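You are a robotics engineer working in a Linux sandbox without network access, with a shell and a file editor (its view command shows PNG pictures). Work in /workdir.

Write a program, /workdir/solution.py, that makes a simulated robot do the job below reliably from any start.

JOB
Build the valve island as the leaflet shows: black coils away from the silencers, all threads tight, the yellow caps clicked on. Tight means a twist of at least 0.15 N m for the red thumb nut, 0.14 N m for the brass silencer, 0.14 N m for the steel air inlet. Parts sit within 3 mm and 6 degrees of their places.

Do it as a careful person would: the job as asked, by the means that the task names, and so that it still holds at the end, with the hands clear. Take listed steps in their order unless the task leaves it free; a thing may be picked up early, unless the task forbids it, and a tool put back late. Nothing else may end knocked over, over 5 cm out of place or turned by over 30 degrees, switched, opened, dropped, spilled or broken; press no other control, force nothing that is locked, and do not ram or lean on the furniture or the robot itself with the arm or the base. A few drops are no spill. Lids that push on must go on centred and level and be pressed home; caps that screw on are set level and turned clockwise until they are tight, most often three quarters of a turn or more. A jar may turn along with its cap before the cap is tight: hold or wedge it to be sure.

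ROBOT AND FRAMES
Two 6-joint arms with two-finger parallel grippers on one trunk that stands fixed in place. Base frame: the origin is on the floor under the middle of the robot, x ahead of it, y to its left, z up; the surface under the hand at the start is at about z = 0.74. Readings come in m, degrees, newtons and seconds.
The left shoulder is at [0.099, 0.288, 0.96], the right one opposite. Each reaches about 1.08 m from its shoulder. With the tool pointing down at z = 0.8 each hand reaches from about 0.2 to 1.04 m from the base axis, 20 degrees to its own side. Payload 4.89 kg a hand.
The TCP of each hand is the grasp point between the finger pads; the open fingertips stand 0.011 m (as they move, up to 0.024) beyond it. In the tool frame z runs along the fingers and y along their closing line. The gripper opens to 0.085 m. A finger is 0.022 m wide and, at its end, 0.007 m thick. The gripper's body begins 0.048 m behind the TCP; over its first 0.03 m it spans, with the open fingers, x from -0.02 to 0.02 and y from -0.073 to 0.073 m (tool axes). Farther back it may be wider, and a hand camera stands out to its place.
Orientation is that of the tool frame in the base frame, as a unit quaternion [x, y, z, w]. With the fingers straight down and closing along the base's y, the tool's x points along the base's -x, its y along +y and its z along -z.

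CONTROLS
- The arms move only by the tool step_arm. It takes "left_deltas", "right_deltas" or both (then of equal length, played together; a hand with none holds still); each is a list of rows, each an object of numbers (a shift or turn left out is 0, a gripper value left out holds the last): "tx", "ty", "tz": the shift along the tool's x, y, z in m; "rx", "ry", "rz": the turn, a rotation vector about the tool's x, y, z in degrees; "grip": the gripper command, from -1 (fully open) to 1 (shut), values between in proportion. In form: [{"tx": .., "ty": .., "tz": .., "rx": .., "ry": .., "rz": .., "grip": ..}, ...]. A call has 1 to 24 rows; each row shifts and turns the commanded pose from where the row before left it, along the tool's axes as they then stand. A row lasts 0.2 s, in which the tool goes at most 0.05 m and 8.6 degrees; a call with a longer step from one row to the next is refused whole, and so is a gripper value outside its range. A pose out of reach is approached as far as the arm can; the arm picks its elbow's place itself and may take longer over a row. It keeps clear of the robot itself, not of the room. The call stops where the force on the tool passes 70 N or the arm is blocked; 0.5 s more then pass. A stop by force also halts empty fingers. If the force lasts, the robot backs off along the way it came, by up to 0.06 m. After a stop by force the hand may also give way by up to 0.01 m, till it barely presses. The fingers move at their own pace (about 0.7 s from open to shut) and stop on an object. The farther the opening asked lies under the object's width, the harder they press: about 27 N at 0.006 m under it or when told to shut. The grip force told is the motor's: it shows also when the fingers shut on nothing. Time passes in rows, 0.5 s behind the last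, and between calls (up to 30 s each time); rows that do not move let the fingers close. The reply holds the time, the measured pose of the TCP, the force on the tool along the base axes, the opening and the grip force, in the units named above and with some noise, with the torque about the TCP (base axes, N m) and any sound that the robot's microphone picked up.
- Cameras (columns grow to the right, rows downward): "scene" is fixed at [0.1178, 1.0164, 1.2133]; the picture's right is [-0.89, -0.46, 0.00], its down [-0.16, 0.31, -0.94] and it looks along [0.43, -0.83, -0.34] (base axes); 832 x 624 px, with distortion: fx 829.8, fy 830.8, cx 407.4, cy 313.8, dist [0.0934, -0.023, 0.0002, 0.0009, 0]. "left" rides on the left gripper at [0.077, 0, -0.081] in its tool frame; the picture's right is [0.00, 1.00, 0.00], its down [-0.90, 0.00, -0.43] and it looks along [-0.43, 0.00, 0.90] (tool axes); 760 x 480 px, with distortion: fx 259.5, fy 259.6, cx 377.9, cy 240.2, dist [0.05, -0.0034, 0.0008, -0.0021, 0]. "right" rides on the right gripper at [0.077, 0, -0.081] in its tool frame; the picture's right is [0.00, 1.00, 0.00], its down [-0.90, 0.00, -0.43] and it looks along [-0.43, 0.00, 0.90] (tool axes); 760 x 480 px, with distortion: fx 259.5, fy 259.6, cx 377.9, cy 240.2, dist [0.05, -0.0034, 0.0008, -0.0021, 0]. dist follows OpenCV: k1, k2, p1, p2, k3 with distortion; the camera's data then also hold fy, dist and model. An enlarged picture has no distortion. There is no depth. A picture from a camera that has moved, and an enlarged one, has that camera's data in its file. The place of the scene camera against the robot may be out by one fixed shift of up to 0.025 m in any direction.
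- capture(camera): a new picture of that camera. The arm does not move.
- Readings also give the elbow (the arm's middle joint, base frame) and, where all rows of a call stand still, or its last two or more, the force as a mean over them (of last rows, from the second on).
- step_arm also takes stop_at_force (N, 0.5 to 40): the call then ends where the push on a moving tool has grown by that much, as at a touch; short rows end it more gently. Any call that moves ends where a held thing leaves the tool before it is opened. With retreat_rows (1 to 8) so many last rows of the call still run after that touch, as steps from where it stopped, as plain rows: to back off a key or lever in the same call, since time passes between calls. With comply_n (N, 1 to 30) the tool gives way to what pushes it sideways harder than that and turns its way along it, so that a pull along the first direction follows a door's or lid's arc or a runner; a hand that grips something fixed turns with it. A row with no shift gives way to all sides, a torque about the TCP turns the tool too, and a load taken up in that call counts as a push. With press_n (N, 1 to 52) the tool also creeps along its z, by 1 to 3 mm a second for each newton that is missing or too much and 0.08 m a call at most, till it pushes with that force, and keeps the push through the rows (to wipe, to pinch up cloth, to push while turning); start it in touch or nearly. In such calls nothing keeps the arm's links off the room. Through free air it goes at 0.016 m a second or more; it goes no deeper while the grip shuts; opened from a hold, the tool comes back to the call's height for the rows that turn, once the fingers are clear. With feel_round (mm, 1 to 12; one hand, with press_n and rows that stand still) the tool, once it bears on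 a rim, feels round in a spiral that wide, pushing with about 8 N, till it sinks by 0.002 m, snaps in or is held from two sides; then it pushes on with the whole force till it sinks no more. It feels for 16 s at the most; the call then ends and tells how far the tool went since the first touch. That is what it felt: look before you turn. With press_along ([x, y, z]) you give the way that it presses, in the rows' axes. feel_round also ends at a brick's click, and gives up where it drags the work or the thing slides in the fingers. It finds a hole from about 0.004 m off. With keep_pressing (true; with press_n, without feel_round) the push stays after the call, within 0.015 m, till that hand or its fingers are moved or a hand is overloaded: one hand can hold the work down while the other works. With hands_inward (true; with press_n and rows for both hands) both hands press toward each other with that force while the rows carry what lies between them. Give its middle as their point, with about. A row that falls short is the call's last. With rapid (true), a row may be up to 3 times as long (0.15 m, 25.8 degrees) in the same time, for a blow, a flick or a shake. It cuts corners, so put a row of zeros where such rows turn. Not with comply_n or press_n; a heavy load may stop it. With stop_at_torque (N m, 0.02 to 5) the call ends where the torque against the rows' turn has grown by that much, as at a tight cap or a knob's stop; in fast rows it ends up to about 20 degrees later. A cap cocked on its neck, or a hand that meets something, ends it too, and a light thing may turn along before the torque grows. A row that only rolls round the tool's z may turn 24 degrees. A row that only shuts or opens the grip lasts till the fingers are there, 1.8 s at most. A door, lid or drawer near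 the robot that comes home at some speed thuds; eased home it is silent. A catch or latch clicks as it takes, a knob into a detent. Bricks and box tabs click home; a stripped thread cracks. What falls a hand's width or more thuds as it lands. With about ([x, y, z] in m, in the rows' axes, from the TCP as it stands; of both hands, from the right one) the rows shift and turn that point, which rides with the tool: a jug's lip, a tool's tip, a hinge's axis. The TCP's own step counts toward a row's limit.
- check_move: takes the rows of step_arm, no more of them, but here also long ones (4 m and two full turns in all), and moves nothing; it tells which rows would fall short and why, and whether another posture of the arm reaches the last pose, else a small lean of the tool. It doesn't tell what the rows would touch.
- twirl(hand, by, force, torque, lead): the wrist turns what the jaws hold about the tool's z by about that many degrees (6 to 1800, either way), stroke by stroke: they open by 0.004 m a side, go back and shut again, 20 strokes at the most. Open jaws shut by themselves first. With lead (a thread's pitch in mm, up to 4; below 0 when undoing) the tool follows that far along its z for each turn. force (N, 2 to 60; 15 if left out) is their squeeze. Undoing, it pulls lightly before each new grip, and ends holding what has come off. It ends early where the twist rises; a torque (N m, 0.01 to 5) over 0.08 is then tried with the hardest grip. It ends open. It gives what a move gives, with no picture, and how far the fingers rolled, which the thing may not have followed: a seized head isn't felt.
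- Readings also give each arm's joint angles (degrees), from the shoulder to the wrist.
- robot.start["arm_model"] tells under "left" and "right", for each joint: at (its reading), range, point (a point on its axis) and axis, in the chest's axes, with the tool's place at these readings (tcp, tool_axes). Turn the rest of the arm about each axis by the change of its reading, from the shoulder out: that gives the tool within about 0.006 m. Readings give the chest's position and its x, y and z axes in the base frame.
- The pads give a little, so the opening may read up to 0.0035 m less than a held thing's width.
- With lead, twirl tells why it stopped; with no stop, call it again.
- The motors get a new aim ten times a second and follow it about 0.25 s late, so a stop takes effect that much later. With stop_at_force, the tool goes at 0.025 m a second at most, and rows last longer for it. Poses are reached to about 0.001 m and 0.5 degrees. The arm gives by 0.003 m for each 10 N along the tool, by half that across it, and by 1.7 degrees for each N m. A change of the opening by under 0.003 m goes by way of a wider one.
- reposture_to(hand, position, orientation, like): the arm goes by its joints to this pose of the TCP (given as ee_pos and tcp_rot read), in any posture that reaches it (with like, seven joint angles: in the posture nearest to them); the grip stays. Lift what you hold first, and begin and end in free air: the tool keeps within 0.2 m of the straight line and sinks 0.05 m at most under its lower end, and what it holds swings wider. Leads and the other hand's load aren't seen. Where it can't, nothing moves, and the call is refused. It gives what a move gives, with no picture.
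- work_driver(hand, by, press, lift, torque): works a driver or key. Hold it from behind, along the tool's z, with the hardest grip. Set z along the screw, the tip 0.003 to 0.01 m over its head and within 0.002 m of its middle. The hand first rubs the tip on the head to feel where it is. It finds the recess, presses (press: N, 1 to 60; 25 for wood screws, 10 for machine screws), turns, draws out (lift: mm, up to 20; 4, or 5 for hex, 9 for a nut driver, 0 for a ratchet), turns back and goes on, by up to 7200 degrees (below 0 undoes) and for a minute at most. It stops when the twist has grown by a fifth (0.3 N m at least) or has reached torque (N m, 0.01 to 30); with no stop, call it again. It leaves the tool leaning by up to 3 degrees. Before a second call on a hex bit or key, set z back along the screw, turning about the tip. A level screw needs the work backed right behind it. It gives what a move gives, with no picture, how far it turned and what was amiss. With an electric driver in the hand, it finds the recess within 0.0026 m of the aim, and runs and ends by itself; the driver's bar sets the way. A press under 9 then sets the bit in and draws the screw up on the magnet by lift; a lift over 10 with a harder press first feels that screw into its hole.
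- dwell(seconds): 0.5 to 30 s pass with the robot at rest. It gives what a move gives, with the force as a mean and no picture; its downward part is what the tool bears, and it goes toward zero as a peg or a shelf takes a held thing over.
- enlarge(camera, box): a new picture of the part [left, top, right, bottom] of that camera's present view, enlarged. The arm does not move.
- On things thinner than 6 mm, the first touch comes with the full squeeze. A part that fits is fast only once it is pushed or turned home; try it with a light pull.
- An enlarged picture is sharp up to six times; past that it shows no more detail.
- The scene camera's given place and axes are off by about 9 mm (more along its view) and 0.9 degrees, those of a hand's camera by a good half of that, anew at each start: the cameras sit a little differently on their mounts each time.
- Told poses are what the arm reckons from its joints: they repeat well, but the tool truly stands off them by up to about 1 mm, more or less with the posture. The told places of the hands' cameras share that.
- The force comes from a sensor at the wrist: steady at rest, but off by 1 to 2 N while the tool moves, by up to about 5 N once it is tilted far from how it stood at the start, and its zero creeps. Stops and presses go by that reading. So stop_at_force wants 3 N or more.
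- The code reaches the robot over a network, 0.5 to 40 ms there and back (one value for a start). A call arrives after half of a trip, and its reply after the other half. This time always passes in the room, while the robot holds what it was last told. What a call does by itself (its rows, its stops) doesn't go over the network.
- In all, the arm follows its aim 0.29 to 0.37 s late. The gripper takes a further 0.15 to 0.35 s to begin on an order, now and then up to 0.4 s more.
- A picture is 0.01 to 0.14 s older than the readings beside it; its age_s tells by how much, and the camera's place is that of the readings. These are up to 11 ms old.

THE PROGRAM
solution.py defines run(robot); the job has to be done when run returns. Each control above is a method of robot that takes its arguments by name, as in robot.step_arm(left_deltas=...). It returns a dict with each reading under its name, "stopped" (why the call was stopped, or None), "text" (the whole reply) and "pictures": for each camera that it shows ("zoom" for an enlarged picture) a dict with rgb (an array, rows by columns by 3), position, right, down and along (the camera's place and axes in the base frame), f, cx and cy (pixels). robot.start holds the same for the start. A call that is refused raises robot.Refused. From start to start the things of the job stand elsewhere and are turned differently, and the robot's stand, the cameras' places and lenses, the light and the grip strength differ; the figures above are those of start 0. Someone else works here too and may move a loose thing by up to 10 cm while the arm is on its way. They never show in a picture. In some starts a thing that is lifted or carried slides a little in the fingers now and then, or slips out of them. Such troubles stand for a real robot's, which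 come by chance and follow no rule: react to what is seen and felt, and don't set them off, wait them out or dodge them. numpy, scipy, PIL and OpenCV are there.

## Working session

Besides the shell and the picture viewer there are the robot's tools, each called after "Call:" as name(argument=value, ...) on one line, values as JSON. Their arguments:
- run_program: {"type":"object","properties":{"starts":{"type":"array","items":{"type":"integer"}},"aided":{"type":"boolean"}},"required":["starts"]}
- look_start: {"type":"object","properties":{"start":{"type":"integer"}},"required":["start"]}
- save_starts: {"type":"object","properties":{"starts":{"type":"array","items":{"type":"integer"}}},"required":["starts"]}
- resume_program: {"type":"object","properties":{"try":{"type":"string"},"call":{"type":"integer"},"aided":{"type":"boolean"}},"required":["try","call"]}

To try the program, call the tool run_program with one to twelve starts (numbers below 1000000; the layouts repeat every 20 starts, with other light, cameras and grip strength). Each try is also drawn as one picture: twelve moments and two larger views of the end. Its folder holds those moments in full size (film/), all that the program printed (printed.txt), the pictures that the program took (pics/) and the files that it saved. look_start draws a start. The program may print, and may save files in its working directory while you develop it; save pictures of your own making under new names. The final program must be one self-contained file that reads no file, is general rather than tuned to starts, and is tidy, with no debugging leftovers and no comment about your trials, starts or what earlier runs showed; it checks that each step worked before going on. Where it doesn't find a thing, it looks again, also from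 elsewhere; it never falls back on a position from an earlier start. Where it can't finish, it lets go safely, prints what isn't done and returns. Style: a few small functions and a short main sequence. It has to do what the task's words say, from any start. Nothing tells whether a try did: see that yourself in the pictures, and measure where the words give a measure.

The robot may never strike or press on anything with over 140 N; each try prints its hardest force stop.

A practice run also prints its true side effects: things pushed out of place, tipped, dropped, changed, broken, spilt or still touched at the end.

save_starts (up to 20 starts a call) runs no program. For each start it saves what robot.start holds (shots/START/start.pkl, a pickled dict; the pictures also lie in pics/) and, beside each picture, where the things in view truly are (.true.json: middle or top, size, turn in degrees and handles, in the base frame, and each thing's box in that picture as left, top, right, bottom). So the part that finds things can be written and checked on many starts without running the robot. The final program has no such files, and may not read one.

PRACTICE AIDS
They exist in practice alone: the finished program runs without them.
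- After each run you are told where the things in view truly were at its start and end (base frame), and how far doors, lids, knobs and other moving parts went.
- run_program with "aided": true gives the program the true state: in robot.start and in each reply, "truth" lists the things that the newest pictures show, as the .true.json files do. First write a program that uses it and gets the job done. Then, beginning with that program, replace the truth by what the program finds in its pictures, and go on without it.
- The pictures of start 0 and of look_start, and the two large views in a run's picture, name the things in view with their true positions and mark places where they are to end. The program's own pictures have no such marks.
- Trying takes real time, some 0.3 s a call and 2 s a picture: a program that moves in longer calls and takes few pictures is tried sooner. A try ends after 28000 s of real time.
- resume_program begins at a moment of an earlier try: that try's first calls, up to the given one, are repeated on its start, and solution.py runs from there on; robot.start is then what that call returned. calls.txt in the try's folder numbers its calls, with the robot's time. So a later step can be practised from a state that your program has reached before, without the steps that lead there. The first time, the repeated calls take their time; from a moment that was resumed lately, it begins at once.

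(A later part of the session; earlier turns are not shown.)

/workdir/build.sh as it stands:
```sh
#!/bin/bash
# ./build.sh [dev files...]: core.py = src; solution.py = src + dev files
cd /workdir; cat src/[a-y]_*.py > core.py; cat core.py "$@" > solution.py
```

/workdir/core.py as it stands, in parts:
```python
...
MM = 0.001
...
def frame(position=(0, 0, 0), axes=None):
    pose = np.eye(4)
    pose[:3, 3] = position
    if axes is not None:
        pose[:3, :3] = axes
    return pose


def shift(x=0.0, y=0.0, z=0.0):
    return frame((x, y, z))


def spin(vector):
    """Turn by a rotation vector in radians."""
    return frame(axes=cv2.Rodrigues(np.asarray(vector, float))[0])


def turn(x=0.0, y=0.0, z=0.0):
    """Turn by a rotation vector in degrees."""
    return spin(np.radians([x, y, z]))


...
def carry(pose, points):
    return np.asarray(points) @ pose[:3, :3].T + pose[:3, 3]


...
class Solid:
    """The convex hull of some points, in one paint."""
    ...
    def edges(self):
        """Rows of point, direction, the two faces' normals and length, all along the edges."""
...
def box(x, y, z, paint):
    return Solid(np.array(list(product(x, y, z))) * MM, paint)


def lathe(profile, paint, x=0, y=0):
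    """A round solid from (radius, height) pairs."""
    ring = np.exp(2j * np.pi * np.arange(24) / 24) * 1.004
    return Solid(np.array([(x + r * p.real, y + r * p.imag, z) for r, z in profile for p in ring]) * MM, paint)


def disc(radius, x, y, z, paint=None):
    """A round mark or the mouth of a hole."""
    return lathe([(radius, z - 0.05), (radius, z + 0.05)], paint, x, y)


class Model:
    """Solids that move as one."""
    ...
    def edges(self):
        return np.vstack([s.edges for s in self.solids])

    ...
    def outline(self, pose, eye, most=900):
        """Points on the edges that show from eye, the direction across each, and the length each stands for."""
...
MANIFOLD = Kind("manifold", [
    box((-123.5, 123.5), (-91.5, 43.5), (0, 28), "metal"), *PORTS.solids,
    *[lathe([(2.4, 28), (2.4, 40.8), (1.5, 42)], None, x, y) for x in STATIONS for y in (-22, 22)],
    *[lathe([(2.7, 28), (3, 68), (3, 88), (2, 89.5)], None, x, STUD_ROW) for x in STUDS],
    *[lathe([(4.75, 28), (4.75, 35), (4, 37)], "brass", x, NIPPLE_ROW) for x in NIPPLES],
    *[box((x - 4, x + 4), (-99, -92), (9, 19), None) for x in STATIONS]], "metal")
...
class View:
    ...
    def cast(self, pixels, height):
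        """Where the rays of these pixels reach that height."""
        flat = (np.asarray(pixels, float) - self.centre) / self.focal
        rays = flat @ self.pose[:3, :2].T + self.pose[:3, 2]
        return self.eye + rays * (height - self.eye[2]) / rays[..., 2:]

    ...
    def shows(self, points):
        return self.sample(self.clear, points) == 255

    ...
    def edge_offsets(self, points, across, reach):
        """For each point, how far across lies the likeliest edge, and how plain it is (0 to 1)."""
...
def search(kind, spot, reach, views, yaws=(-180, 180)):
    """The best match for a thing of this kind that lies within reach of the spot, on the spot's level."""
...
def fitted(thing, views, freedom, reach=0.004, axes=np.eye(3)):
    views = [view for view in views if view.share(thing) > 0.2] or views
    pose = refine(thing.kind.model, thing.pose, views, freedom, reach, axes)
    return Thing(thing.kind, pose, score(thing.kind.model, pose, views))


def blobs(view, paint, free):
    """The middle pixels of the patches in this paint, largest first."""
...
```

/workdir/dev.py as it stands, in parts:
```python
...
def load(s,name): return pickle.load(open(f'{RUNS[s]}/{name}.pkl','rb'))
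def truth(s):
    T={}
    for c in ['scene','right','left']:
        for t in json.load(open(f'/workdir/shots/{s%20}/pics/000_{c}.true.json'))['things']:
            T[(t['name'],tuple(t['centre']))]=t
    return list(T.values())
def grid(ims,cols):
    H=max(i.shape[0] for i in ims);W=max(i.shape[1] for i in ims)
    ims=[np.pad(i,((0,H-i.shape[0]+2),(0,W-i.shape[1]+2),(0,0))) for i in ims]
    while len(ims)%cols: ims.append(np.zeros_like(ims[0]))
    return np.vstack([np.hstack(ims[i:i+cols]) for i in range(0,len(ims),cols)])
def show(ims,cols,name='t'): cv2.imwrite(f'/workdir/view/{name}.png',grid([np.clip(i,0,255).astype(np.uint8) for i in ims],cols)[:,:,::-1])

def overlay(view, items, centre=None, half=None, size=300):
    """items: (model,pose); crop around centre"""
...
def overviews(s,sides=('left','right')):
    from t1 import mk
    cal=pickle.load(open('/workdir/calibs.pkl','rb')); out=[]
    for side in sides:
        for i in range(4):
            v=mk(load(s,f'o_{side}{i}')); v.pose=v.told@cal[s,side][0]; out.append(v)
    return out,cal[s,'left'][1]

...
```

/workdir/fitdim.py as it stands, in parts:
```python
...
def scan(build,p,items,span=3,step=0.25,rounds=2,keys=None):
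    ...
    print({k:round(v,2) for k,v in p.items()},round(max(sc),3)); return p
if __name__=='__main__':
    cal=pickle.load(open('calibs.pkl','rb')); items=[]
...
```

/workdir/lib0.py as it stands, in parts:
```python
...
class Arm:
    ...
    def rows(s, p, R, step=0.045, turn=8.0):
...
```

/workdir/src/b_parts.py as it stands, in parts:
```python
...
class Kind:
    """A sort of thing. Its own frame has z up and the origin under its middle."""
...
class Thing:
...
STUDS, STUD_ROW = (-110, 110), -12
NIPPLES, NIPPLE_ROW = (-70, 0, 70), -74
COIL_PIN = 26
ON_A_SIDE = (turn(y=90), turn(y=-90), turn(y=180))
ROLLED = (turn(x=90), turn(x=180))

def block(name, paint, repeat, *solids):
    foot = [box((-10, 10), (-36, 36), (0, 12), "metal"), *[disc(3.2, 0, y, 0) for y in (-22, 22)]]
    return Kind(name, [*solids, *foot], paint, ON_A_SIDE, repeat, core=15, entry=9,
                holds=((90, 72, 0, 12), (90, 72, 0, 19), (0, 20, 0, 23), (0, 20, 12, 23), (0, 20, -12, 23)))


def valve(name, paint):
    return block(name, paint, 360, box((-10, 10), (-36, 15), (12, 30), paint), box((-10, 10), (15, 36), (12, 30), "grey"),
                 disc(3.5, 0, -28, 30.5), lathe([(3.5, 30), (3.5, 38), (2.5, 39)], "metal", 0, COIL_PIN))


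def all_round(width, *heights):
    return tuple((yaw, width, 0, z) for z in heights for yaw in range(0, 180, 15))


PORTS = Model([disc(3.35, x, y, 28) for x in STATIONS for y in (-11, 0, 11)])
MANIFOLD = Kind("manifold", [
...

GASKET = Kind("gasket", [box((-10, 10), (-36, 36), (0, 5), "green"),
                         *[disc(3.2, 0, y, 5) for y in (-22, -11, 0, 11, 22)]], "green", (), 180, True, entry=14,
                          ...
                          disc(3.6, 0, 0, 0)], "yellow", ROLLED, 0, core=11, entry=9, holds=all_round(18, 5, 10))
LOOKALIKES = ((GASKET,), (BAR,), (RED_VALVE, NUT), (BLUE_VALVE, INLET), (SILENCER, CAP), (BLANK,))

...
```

```bash
cd /workdir; cat > t5.py <<'EOF'
from fitdim import *
import sys
o10=pickle.load(open(rd(10)+'/out.pkl','rb')); o11=pickle.load(open(rd(11)+'/out.pkl','rb'))
def views(name): return [lv(11,n) for n in o11.get(name,(0,[]))[1]]+[lv(10,n) for n in o10[name][1][:2]]
def gn(build,p,vs,T,reaches=(1.5,1.2,1,.8,.6,.5,.4,.4)):
    p=dict(p); p0=dict(p); keys=list(p); nv=len(vs); sh=np.zeros((nv,3))
    for reach in reaches:
        M=Model(build(**p)); Ms=[Model(build(**{**p,k:p[k]+0.02})) for k in keys]; rows=[];offs=[];ws=[]
        for i,v in enumerate(vs):
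            Ti=frame(sh[i])@T; P,A,L=M.outline(Ti,v.eye,9000); o,pl=v.edge_offsets(P,A,reach*MM)
            J=np.zeros((len(P),len(keys)+3+3*nv))
            for j,m in enumerate(Ms):
                E=carry(Ti,m.edges[:,:3]); d,ix=cKDTree(E).query(P); J[:,j]=np.clip(((E[ix]-P)*A).sum(1)/0.02/MM,-2,2)*(d<0.3*MM)
            n=len(keys); J[:,n:n+2]=A[:,:2]; J[:,n+2]=np.cross(P-T[:3,3],A)[:,2]/0.03; J[:,n+3+3*i:n+6+3*i]=A
            rows.append(J);offs.append(o/MM);ws.append(pl*v.shows(P)*L/0.005)
        J,o,w=np.vstack(rows),np.hstack(offs),np.hstack(ws); x=np.zeros(J.shape[1])
        prior=np.r_[[1/9]*len(keys),1e-3,1e-3,1e-2,[1/0.04]*3*nv]*0.01; cur=np.r_[[p[k]-p0[k] for k in keys],0,0,0,sh.ravel()/MM]
        for _ in range(5):
            W=w/(1+((o-J@x)/(reach/2))**2)**2; x=np.linalg.solve((J.T*W)@J+np.diag(prior),(J.T*W)@o-prior*cur)
        for j,k in enumerate(keys): p[k]+=x[j]
        T=shift(*x[n:n+2]*MM)@T@spin((0,0,x[n+2]*MM/0.03)); sh+=x[n+3:].reshape(-1,3)*MM
    print({k:round(float(v),2) for k,v in p.items()},T[:3,3],np.abs(sh).max()*1e3)
    M=Model(build(**p))
    return [overlay(v,[(M,frame(sh[i])@T)],carry(T,M.middle),M.radius*1.05,390) for i,v in enumerate(vs)][:4]
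def pad(l): return l+[np.zeros((390,390,3))]*(4-len(l))
ims=[]
if __name__=='__main__':
  if sys.argv[1]=='a':
    ims+=pad(gn(lambda w,l,h,r,r2:[box((-w,w),(-l,l),(0,h),None),*[disc(r,0,y,h) for y in (-11,0,11)],*[disc(r2,0,y,h) for y in (-22,22)]],dict(w=10,l=36,h=5,r=3.2,r2=3.2),[lv(11,n) for n in o11['gasket'][1]],frame((0.665,0.42,0.7568))@turn(z=90)))
    ims+=pad(gn(lambda w,l,h,w2,l2,H:[box((-w,w),(-l,l),(0,h),None),box((-w2,w2),(-l2,l2),(h,H),None)],dict(w=10,l=36,h=12,w2=9.6,l2=35.6,H=30),views('blank'),frame((0.5609,0.401,0.74))@turn(z=1.3)))
    ims+=pad(gn(lambda w,l,h,w2,l2,l3,c,H,r,y,z,pr,py,ph,pr2,pc:[box((-w,w),(-l,l),(0,h),None),box((-w2,w2),(-l2,c),(h,H),None),box((-w2,w2),(c,l3),(h,H),None),disc(r,0,y,z),lathe([(pr,H),(pr,pc),(pr2,ph)],None,0,py)],
       dict(w=10,l=36,h=12,w2=9.6,l2=35.6,l3=35.6,c=12.5,H=30,r=3.3,y=-29,z=30.7,pr=3.3,py=24.5,ph=39,pr2=2.3,pc=37.8),views('blue'),frame((0.5065,0.3818,0.74))@turn(z=-3.9)))
    ims+=pad(gn(lambda r,h,r2:[lathe([(r,0),(r,h)],None),disc(r2,0,0,h)],dict(r=12,h=12,r2=3.3),views('nut'),frame((0.5807,-0.3819,0.74))))
  else:
    ims+=pad(gn(lambda r,h,r2,r3,H:[lathe([(r,0),(r,h)],None),lathe([(r2,h),(r3,H)],None)],dict(r=9,h=20,r2=5,r3=4.5,H=25),[lv(11,n) for n in o11['cap'][1]],frame((0.6318,-0.2983,0.748))))
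    ims+=pad(gn(lambda r,h,r2,r3,H:[lathe([(r,0),(r,h)],None),lathe([(r2,h),(r3,H)],None)],dict(r=12,h=11,r2=10.8,r3=7.3,H=34),views('sil'),frame((0.7941,-0.0808,0.74))))
    ims+=pad(gn(lambda r,h,r2,h2,r3,H,r4:[lathe([(r,0),(r,h)],None),lathe([(r2,h),(r2,h2)],None),lathe([(r3,h2),(r3,H)],None),disc(r4,0,0,H)],dict(r=12,h=11,r2=9,h2=27,r3=8.5,H=31,r4=3.9),views('inlet'),frame((0.8545,-0.2785,0.748))))
    vs=views('side'); ims+=[overlay(v,[(MANIFOLD.model,o10['right'])],np.array([0.69,0.03,0.755]),0.05,390) for v in vs[:4]]
  show(ims,4,'t'+sys.argv[1])
EOF
python t5.py a; python t5.py b
```

```text
{'w': 9.9, 'l': 35.91, 'h': 4.46, 'r': 3.27, 'r2': 3.15} [0.6651 0.42   0.7568] 0.3214872269277521
{'w': 9.77, 'l': 35.72, 'h': 12.73, 'w2': 9.73, 'l2': 35.62, 'H': 29.57} [0.5598 0.4006 0.74  ] 0.5548950303325138
{'w': 9.73, 'l': 35.68, 'h': 12.68, 'w2': 9.68, 'l2': 35.62, 'l3': 35.51, 'c': 11.53, 'H': 29.7, 'r': 3.45, 'y': -29.08, 'z': 31.04, 'pr': 3.82, 'py': 23.81, 'ph': 39.05, 'pr2': 2.81, 'pc': 33.21} [0.506  0.3821 0.74  ] 0.5118618769600987
{'r': 11.71, 'h': 12.54, 'r2': 3.29} [ 0.5803 -0.382   0.74  ] 0.26094647851283864
{'r': 8.92, 'h': 19.74, 'r2': 3.26, 'r3': 4.21, 'H': 25.14} [ 0.632  -0.2981  0.748 ] 0.42364871466924986
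{'r': 12.23, 'h': 11.14, 'r2': 10.98, 'r3': 8.06, 'H': 31.04} [ 0.7944 -0.0808  0.74  ] 0.33184071723110936
{'r': 12.19, 'h': 10.44, 'r2': 8.91, 'h2': 27.5, 'r3': 8.48, 'H': 30.49, 'r4': 3.89} [ 0.8549 -0.2799  0.748 ] 0.6480349331517399
```

View /workdir/view/ta.png

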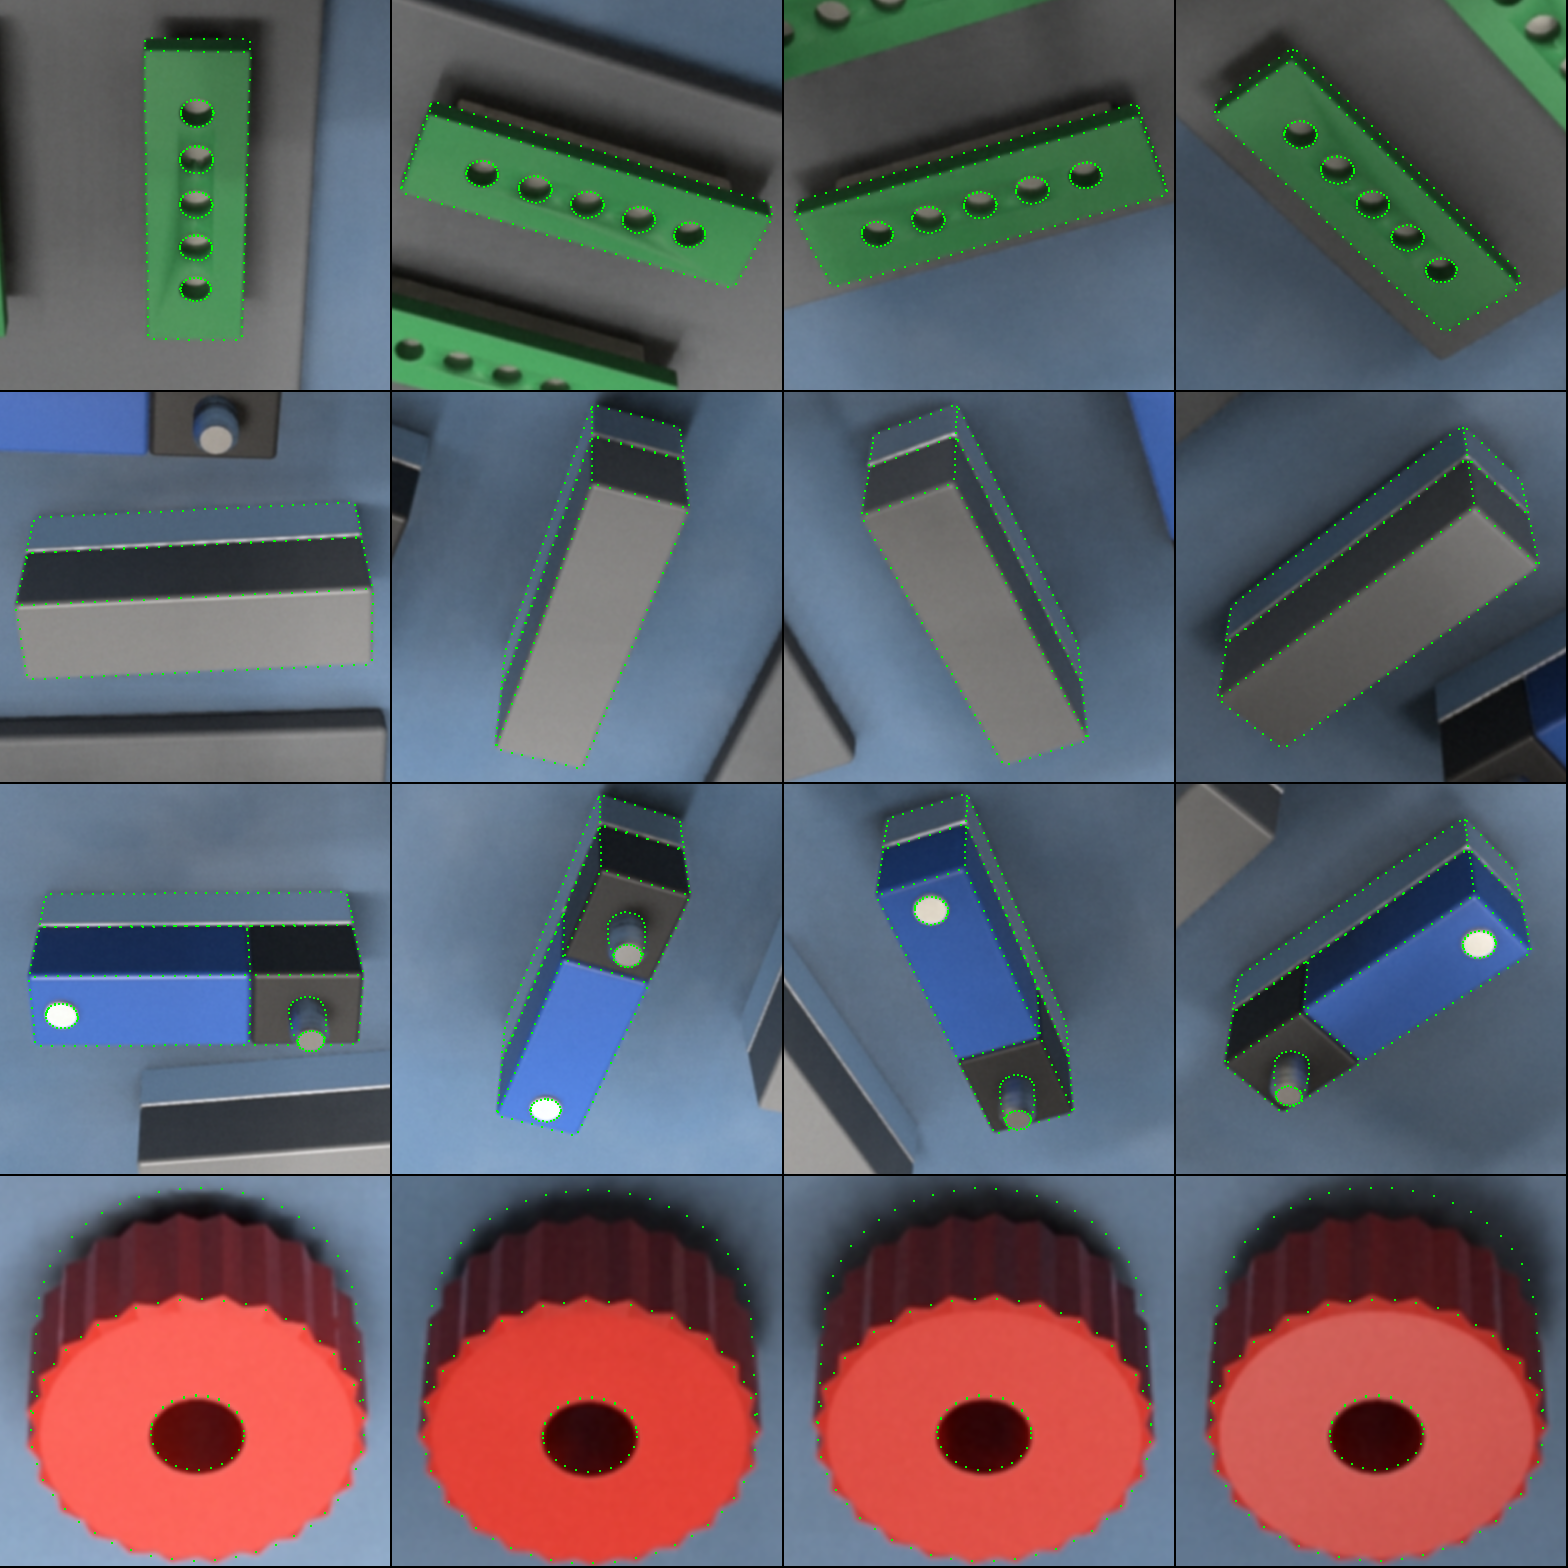

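View /workdir/view/tb.png

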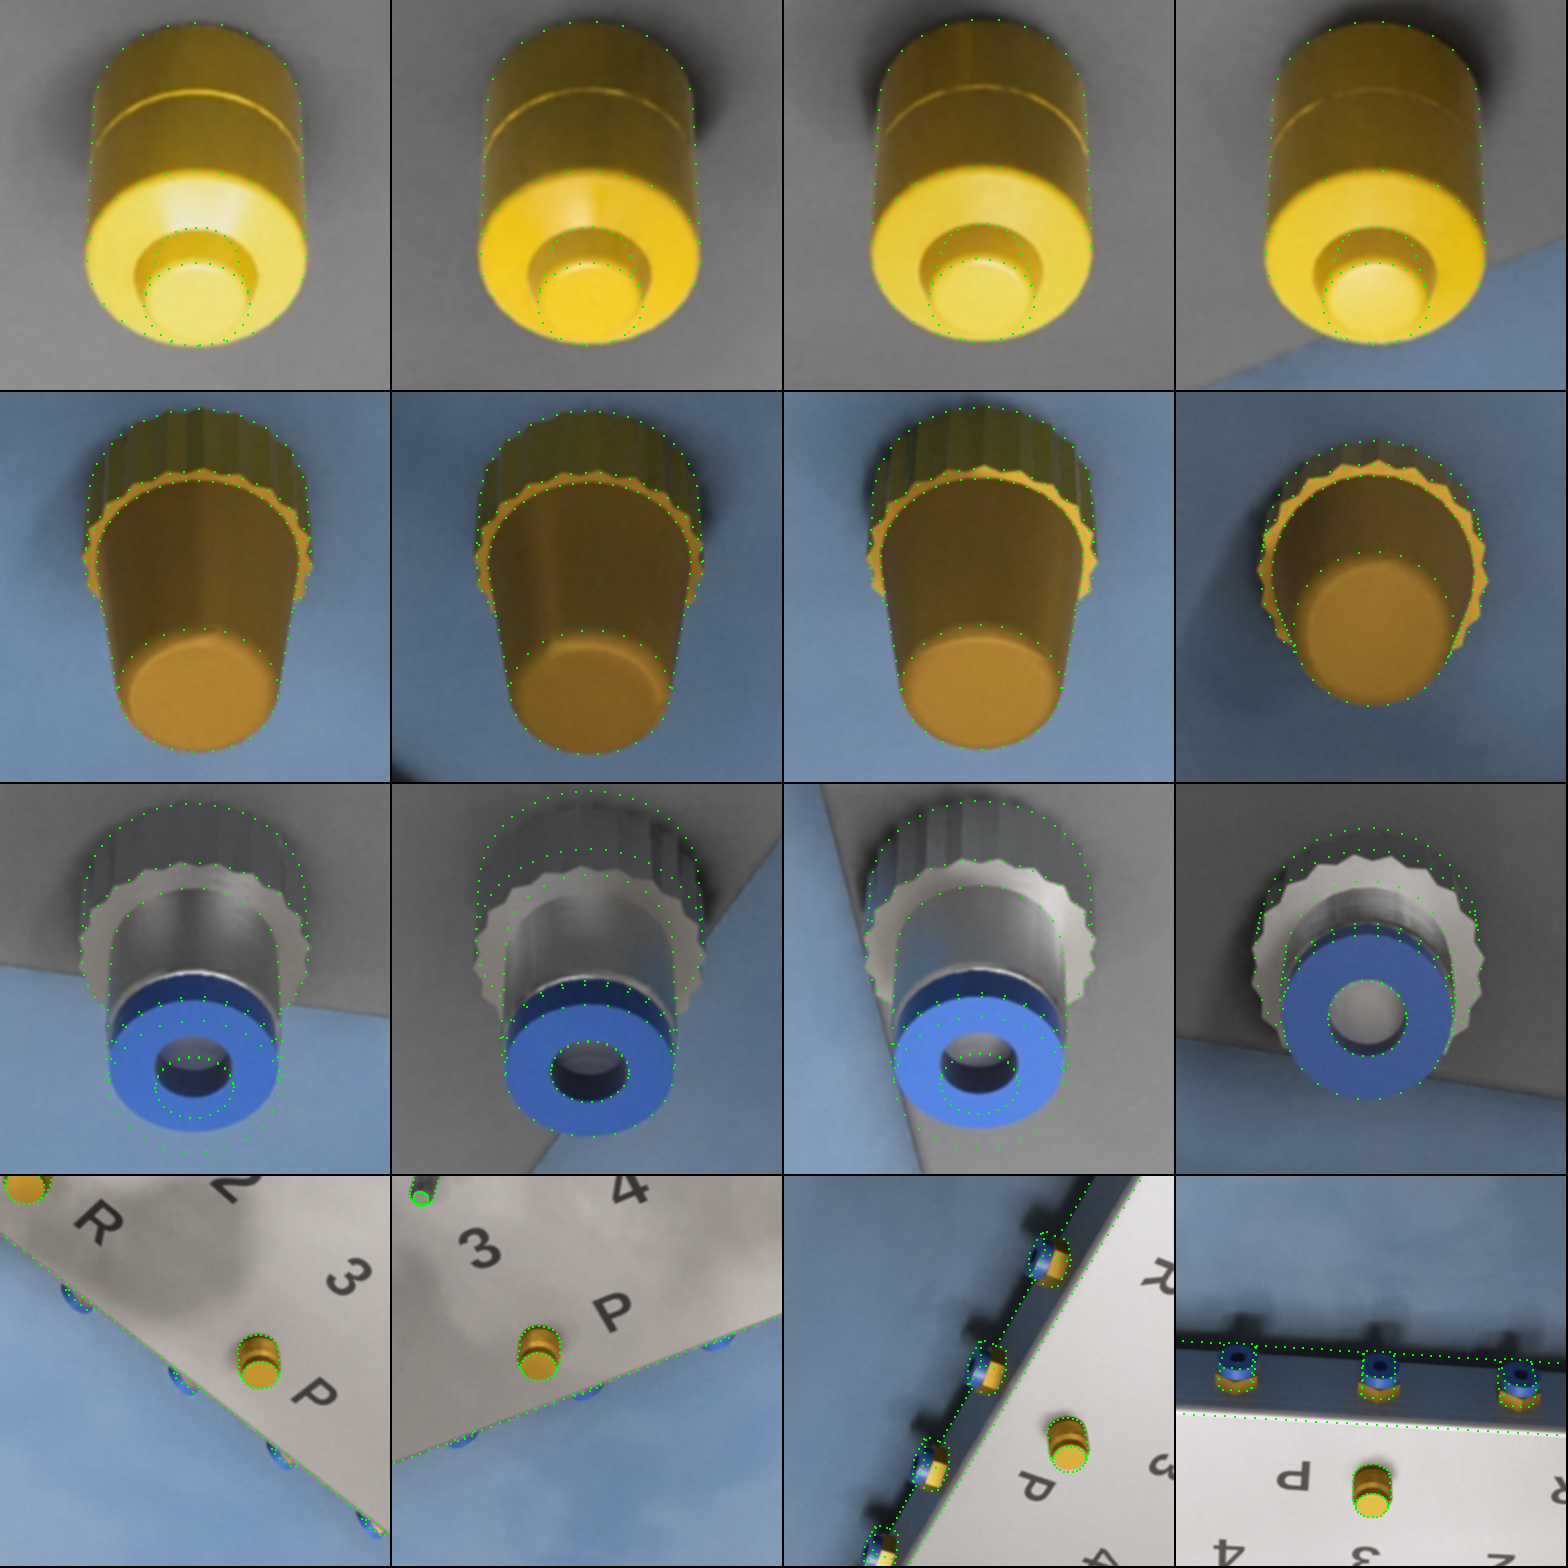

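```bash
cd /workdir; cat > t6.py <<'EOF'
from t5 import *
ims=pad(gn(lambda r,h,r2,h2,r3,H,r4:[lathe([(r,0),(r,h)],None),lathe([(r2,h),(r2,h2)],None),lathe([(r3,h2),(r3,H)],None),disc(r4,0,0,H)],dict(r=12.2,h=10.5,r2=9,h2=24.5,r3=8.5,H=28.5,r4=3.9),views('inlet'),frame((0.8545,-0.2785,0.748))))
ims+=pad(gn(lambda r,h,r2,h2,r3,H:[lathe([(r,0),(r,h),(r2,h2)],None),lathe([(r2,h2),(r3,H)],None)],dict(r=9,h=19.7,r2=5,h2=21.5,r3=4,H=24.7),[lv(11,n) for n in o11['cap'][1]],frame((0.6318,-0.2983,0.748))))
gn(lambda r,h,r2,z:[lathe([(r,z),(r,h)],None),disc(r2,0,0,h)],dict(r=11.8,h=12.5,r2=3.3,z=2.5),views('nut'),frame((0.5803,-0.382,0.74)))
gn(lambda pr,py,ph,pr2,pc:[lathe([(pr,30),(pr,pc),(pr2,ph)],None,0,py)],dict(pr=3.8,py=24,ph=39,pr2=2.8,pc=37.5),views('blue'),frame((0.5061,0.3819,0.74))@turn(z=-3.9),(.6,.5,.4,.4))
vs=views('bar'); 
ims+=pad([overlay(v,[],np.array((0.485,-0.25,0.748)),0.02,390) for v in vs[:4]])
l=[]
for s in (4,7):
    ov,_=overviews(s,('right',))
    for v in ov:
        for px in blobs(v,'red',v.clear):
            p=v.cast(px,0.75)
            if p[1]<0.1 and p[0]<0.9: l.append(overlay(v,[],p,0.025,195))
ims+=[grid([x.astype(np.uint8) for x in l[i:i+4]],2) for i in range(0,min(len(l),16),4)]
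show(ims,4)
EOF
python t6.py; ls start0/pics view | head -60
```

```text
{'r': 12.11, 'h': 11.66, 'r2': 8.94, 'h2': 24.9, 'r3': 8.53, 'H': 28.67, 'r4': 3.92} [ 0.8549 -0.2803  0.748 ] 0.27810112644615237
{'r': 8.92, 'h': 19.69, 'r2': 4.97, 'h2': 21.81, 'r3': 4.23, 'H': 25.06} [ 0.632  -0.2981  0.748 ] 0.45612848767913294
{'r': 11.7, 'h': 12.9, 'r2': 3.28, 'z': 3.86} [ 0.5802 -0.382   0.74  ] 0.26663857704559746
{'pr': 4.01, 'py': 24.0, 'ph': 38.96, 'pr2': 2.84, 'pc': 36.95} [0.5052 0.382  0.74  ] 0.19683697442902995
start0/pics:
000_left.json
000_left.png
000_right.json
000_right.png
000_scene.json
000_scene.png

view:
found0.pkl
found13.pkl
found5.pkl
found7.pkl
leaf.png
m0.png
m1.png
m2.png
m3.png
m4.png
t.png
t2.png
ta.png
tb.png
```

View /workdir/view/t.png

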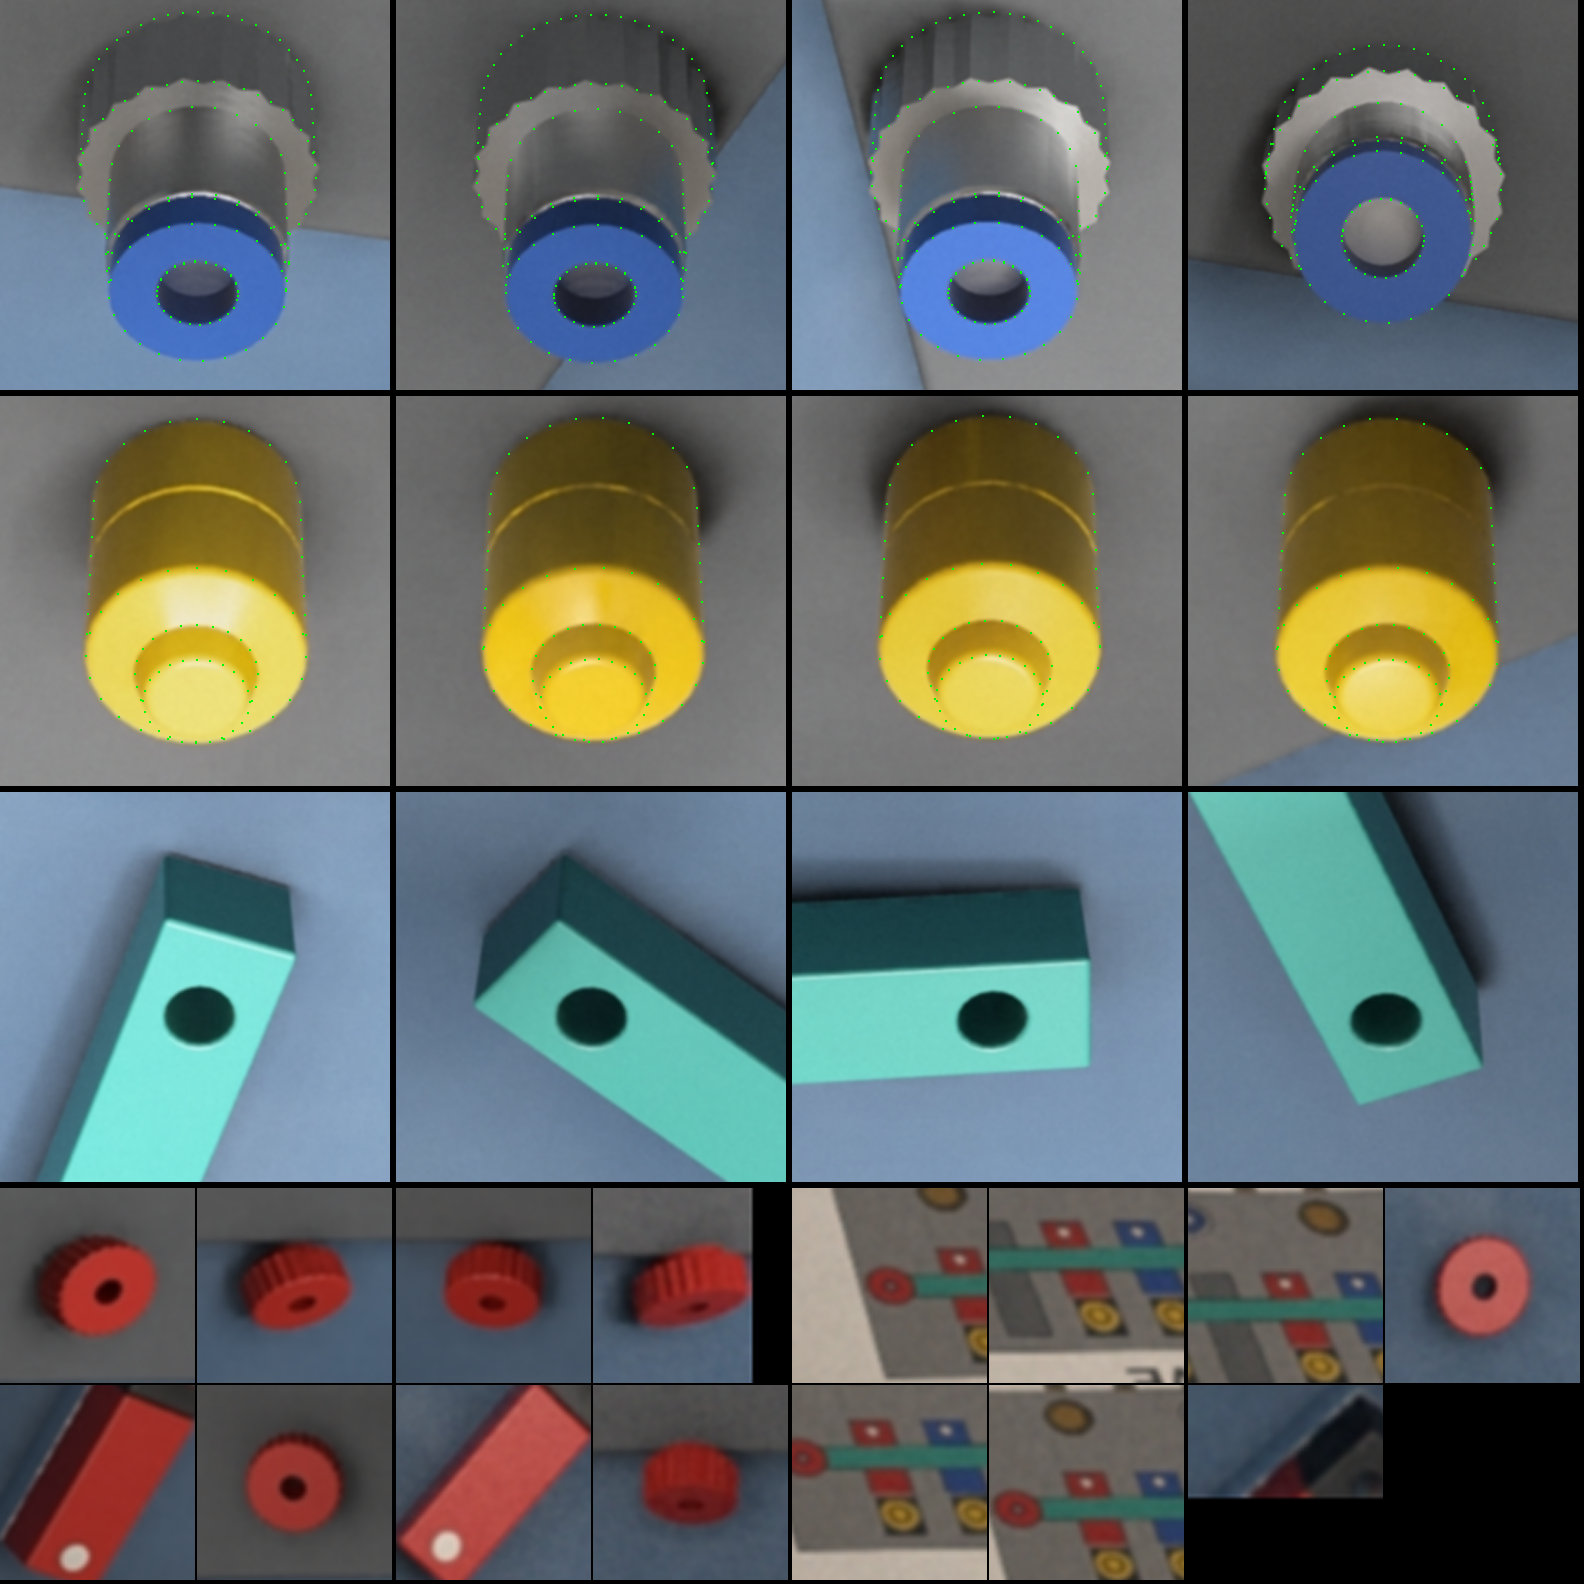

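```bash
cd /workdir; python - <<'EOF'
s=open('src/b_parts.py').read()
s=s.replace('COIL_PIN = 26','COIL_PIN = 24')
a=s.index('def block('); b=s.index('def all_round')
s=s[:a]+'''def block(name, paint, repeat, *solids):
    foot = [box((-9.7, 9.7), (-35.7, 35.7), (0, 12.6), "metal"), *[disc(3.2, 0, y, 0) for y in (-22, 22)]]
    return Kind(name, [*solids, *foot], paint, ON_A_SIDE, repeat, core=15, entry=9,
                holds=((90, 72, 0, 12), (90, 72, 0, 19), (0, 20, 0, 23), (0, 20, 12, 23), (0, 20, -12, 23)))


def body(start, end, paint):
    return box((-9.7, 9.7), (start, end), (12.6, 29.7), paint)


def valve(name, paint):
    return block(name, paint, 360, body(-35.6, 11.8, paint), body(11.8, 35.6, "grey"),
                 disc(3.45, 0, -29, 31), lathe([(4, 29.7), (4, 37), (2.8, 39)], "metal", 0, COIL_PIN))


'''+s[b:]
a=s.index('GASKET = Kind'); b=s.index('LOOKALIKES =')
s=s[:a]+'''GASKET = Kind("gasket", [box((-9.9, 9.9), (-35.9, 35.9), (0.2, 4.8), "green"),
                         *[disc(3.2, 0, y, z) for y in (-22, -11, 0, 11, 22) for z in (0.2, 4.8)]], "green", (), 180, True,
              core=4, entry=14, holds=tuple((0, 20, y, 0.5) for y in (0, 9, -9, 18, -18)))
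RED_VALVE, BLUE_VALVE = valve("red valve", "red"), valve("blue valve", "blue")
BLANK = block("blanking block", "pale", 180, body(-35.6, 35.6, "grey"))
BAR = Kind("clamp bar", [box((-6.85, 6.85), (-119.8, 119.8), (0.15, 11.85), "teal"),
                         *[disc(3.6, 0, y, z) for y in STUDS for z in (0.15, 11.85)]], "teal", (), 180, True,
           core=7, entry=26.5, holds=tuple((0, 14, y, z) for z in (2, 6) for y in (18, -18, 0, 36, -36)))
SILENCER = Kind("silencer", [lathe([(11, 11.2), (8, 31)], "brass"), lathe([(12.2, 0), (12.2, 11.2)], "brass"),
                             disc(5, 0, 0, 0)], "brass", ROLLED, 0, core=8, entry=9, holds=all_round(24, 2, 5))
INLET = Kind("air inlet", [lathe([(8.5, 24.9), (8.5, 28.7)], "blue"), lathe([(12.1, 0), (12.1, 11.4)], "metal"),
                           lathe([(9, 11.4), (9, 24.9)], "metal"), disc(3.9, 0, 0, 28.7), disc(5, 0, 0, 0)],
             "blue", ROLLED, 0, core=8, entry=9, holds=all_round(24, 2, 5))
NUT = Kind("thumb nut", [lathe([(11.7, 4), (11.7, 12.9)], "red"), lathe([(7, 0), (7, 4)], "red"),
                         disc(3.3, 0, 0, 12.9), disc(3.3, 0, 0, 0)],
           "red", (turn(x=25), turn(x=50), *ROLLED), 0, core=9, entry=14.5, holds=all_round(24, 3, 7.5))
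CAP = Kind("signal cap", [lathe([(8.9, 0), (8.9, 19.7), (5, 21.8)], "yellow"), lathe([(5, 21.8), (4.2, 25)], "yellow"),
                          disc(4.2, 0, 0, 0)], "yellow", ROLLED, 0, core=11, entry=9, holds=all_round(18, 5, 10))
'''+s[b:]
open('src/b_parts.py','w').write(s)
EOF
./build.sh; cat > t6.py <<'EOF'
from t5 import *
vs=views('bar')
t=search(BAR,np.array([0.595,-0.245,0.747]),0.01,vs[:1],(-95,-80))
T=frame((0.595,-0.245,0.753))@turn(z=-87)@turn(x=2.9)@shift(z=-0.006)
t=fitted(Thing(BAR,T),vs,np.array([.02,.02,.02,.01,.01,.01]),0.004); print(t.score,t.pose)
gn(lambda w,l,h,r:[box((-w,w),(-l,l),(0,h),None),disc(r,0,-110,h)],dict(w=6.85,l=119.8,h=11.85,r=3.6),vs,t.pose)
items=[]
for s in (0,13,7,9,11,2):
    vs,man=overviews(s)
    g=[t for t in truth(s) if 'gasket' in t['name']]; c=np.mean([t['centre'] for t in g],0)
    items+=[(v,frame([c[0],c[1],0.74])) for v in vs]
b=lambda x,y,w,d,h:[Solid(np.array([(x+a,y+b,z) for a,z in ((0,0),(d,h),(d+1,h),(1,0)) for b in (-w,w)])*MM,None)]
p=scan(b,dict(x=255,y=-300,w=210,d=170,h=245),items,8,1,2,['x','y','w'])
p=scan(b,p,items,60,4,2,['d'])
p=scan(b,p,items,4,1,2,['x','y','w','d'])
show([overlay(v,[(Model(b(**p)),T)]) for v,T in (items[2],items[6],items[18],items[22])],2)
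EOF
python t6.py
```

```text
0.6148981761492689 [[ 0.0455  0.9974 -0.0562  0.595 ]
 [-0.999   0.0456  0.0001 -0.245 ]
 [ 0.0027  0.0562  0.9984  0.7471]
 [ 0.      0.      0.      1.    ]]
{'w': 6.84, 'l': 119.83, 'h': 11.71, 'r': 3.59} [ 0.5951 -0.2451  0.7471] 0.2986780898084206
{'x': 257.53, 'y': -297.27, 'w': 209.73, 'd': 170, 'h': 245} 0.259
{'x': 257.53, 'y': -297.27, 'w': 209.73, 'd': 134.8, 'h': 245} 0.29
{'x': 257.4, 'y': -297.6, 'w': 210.0, 'd': 135.67, 'h': 245} 0.296
```

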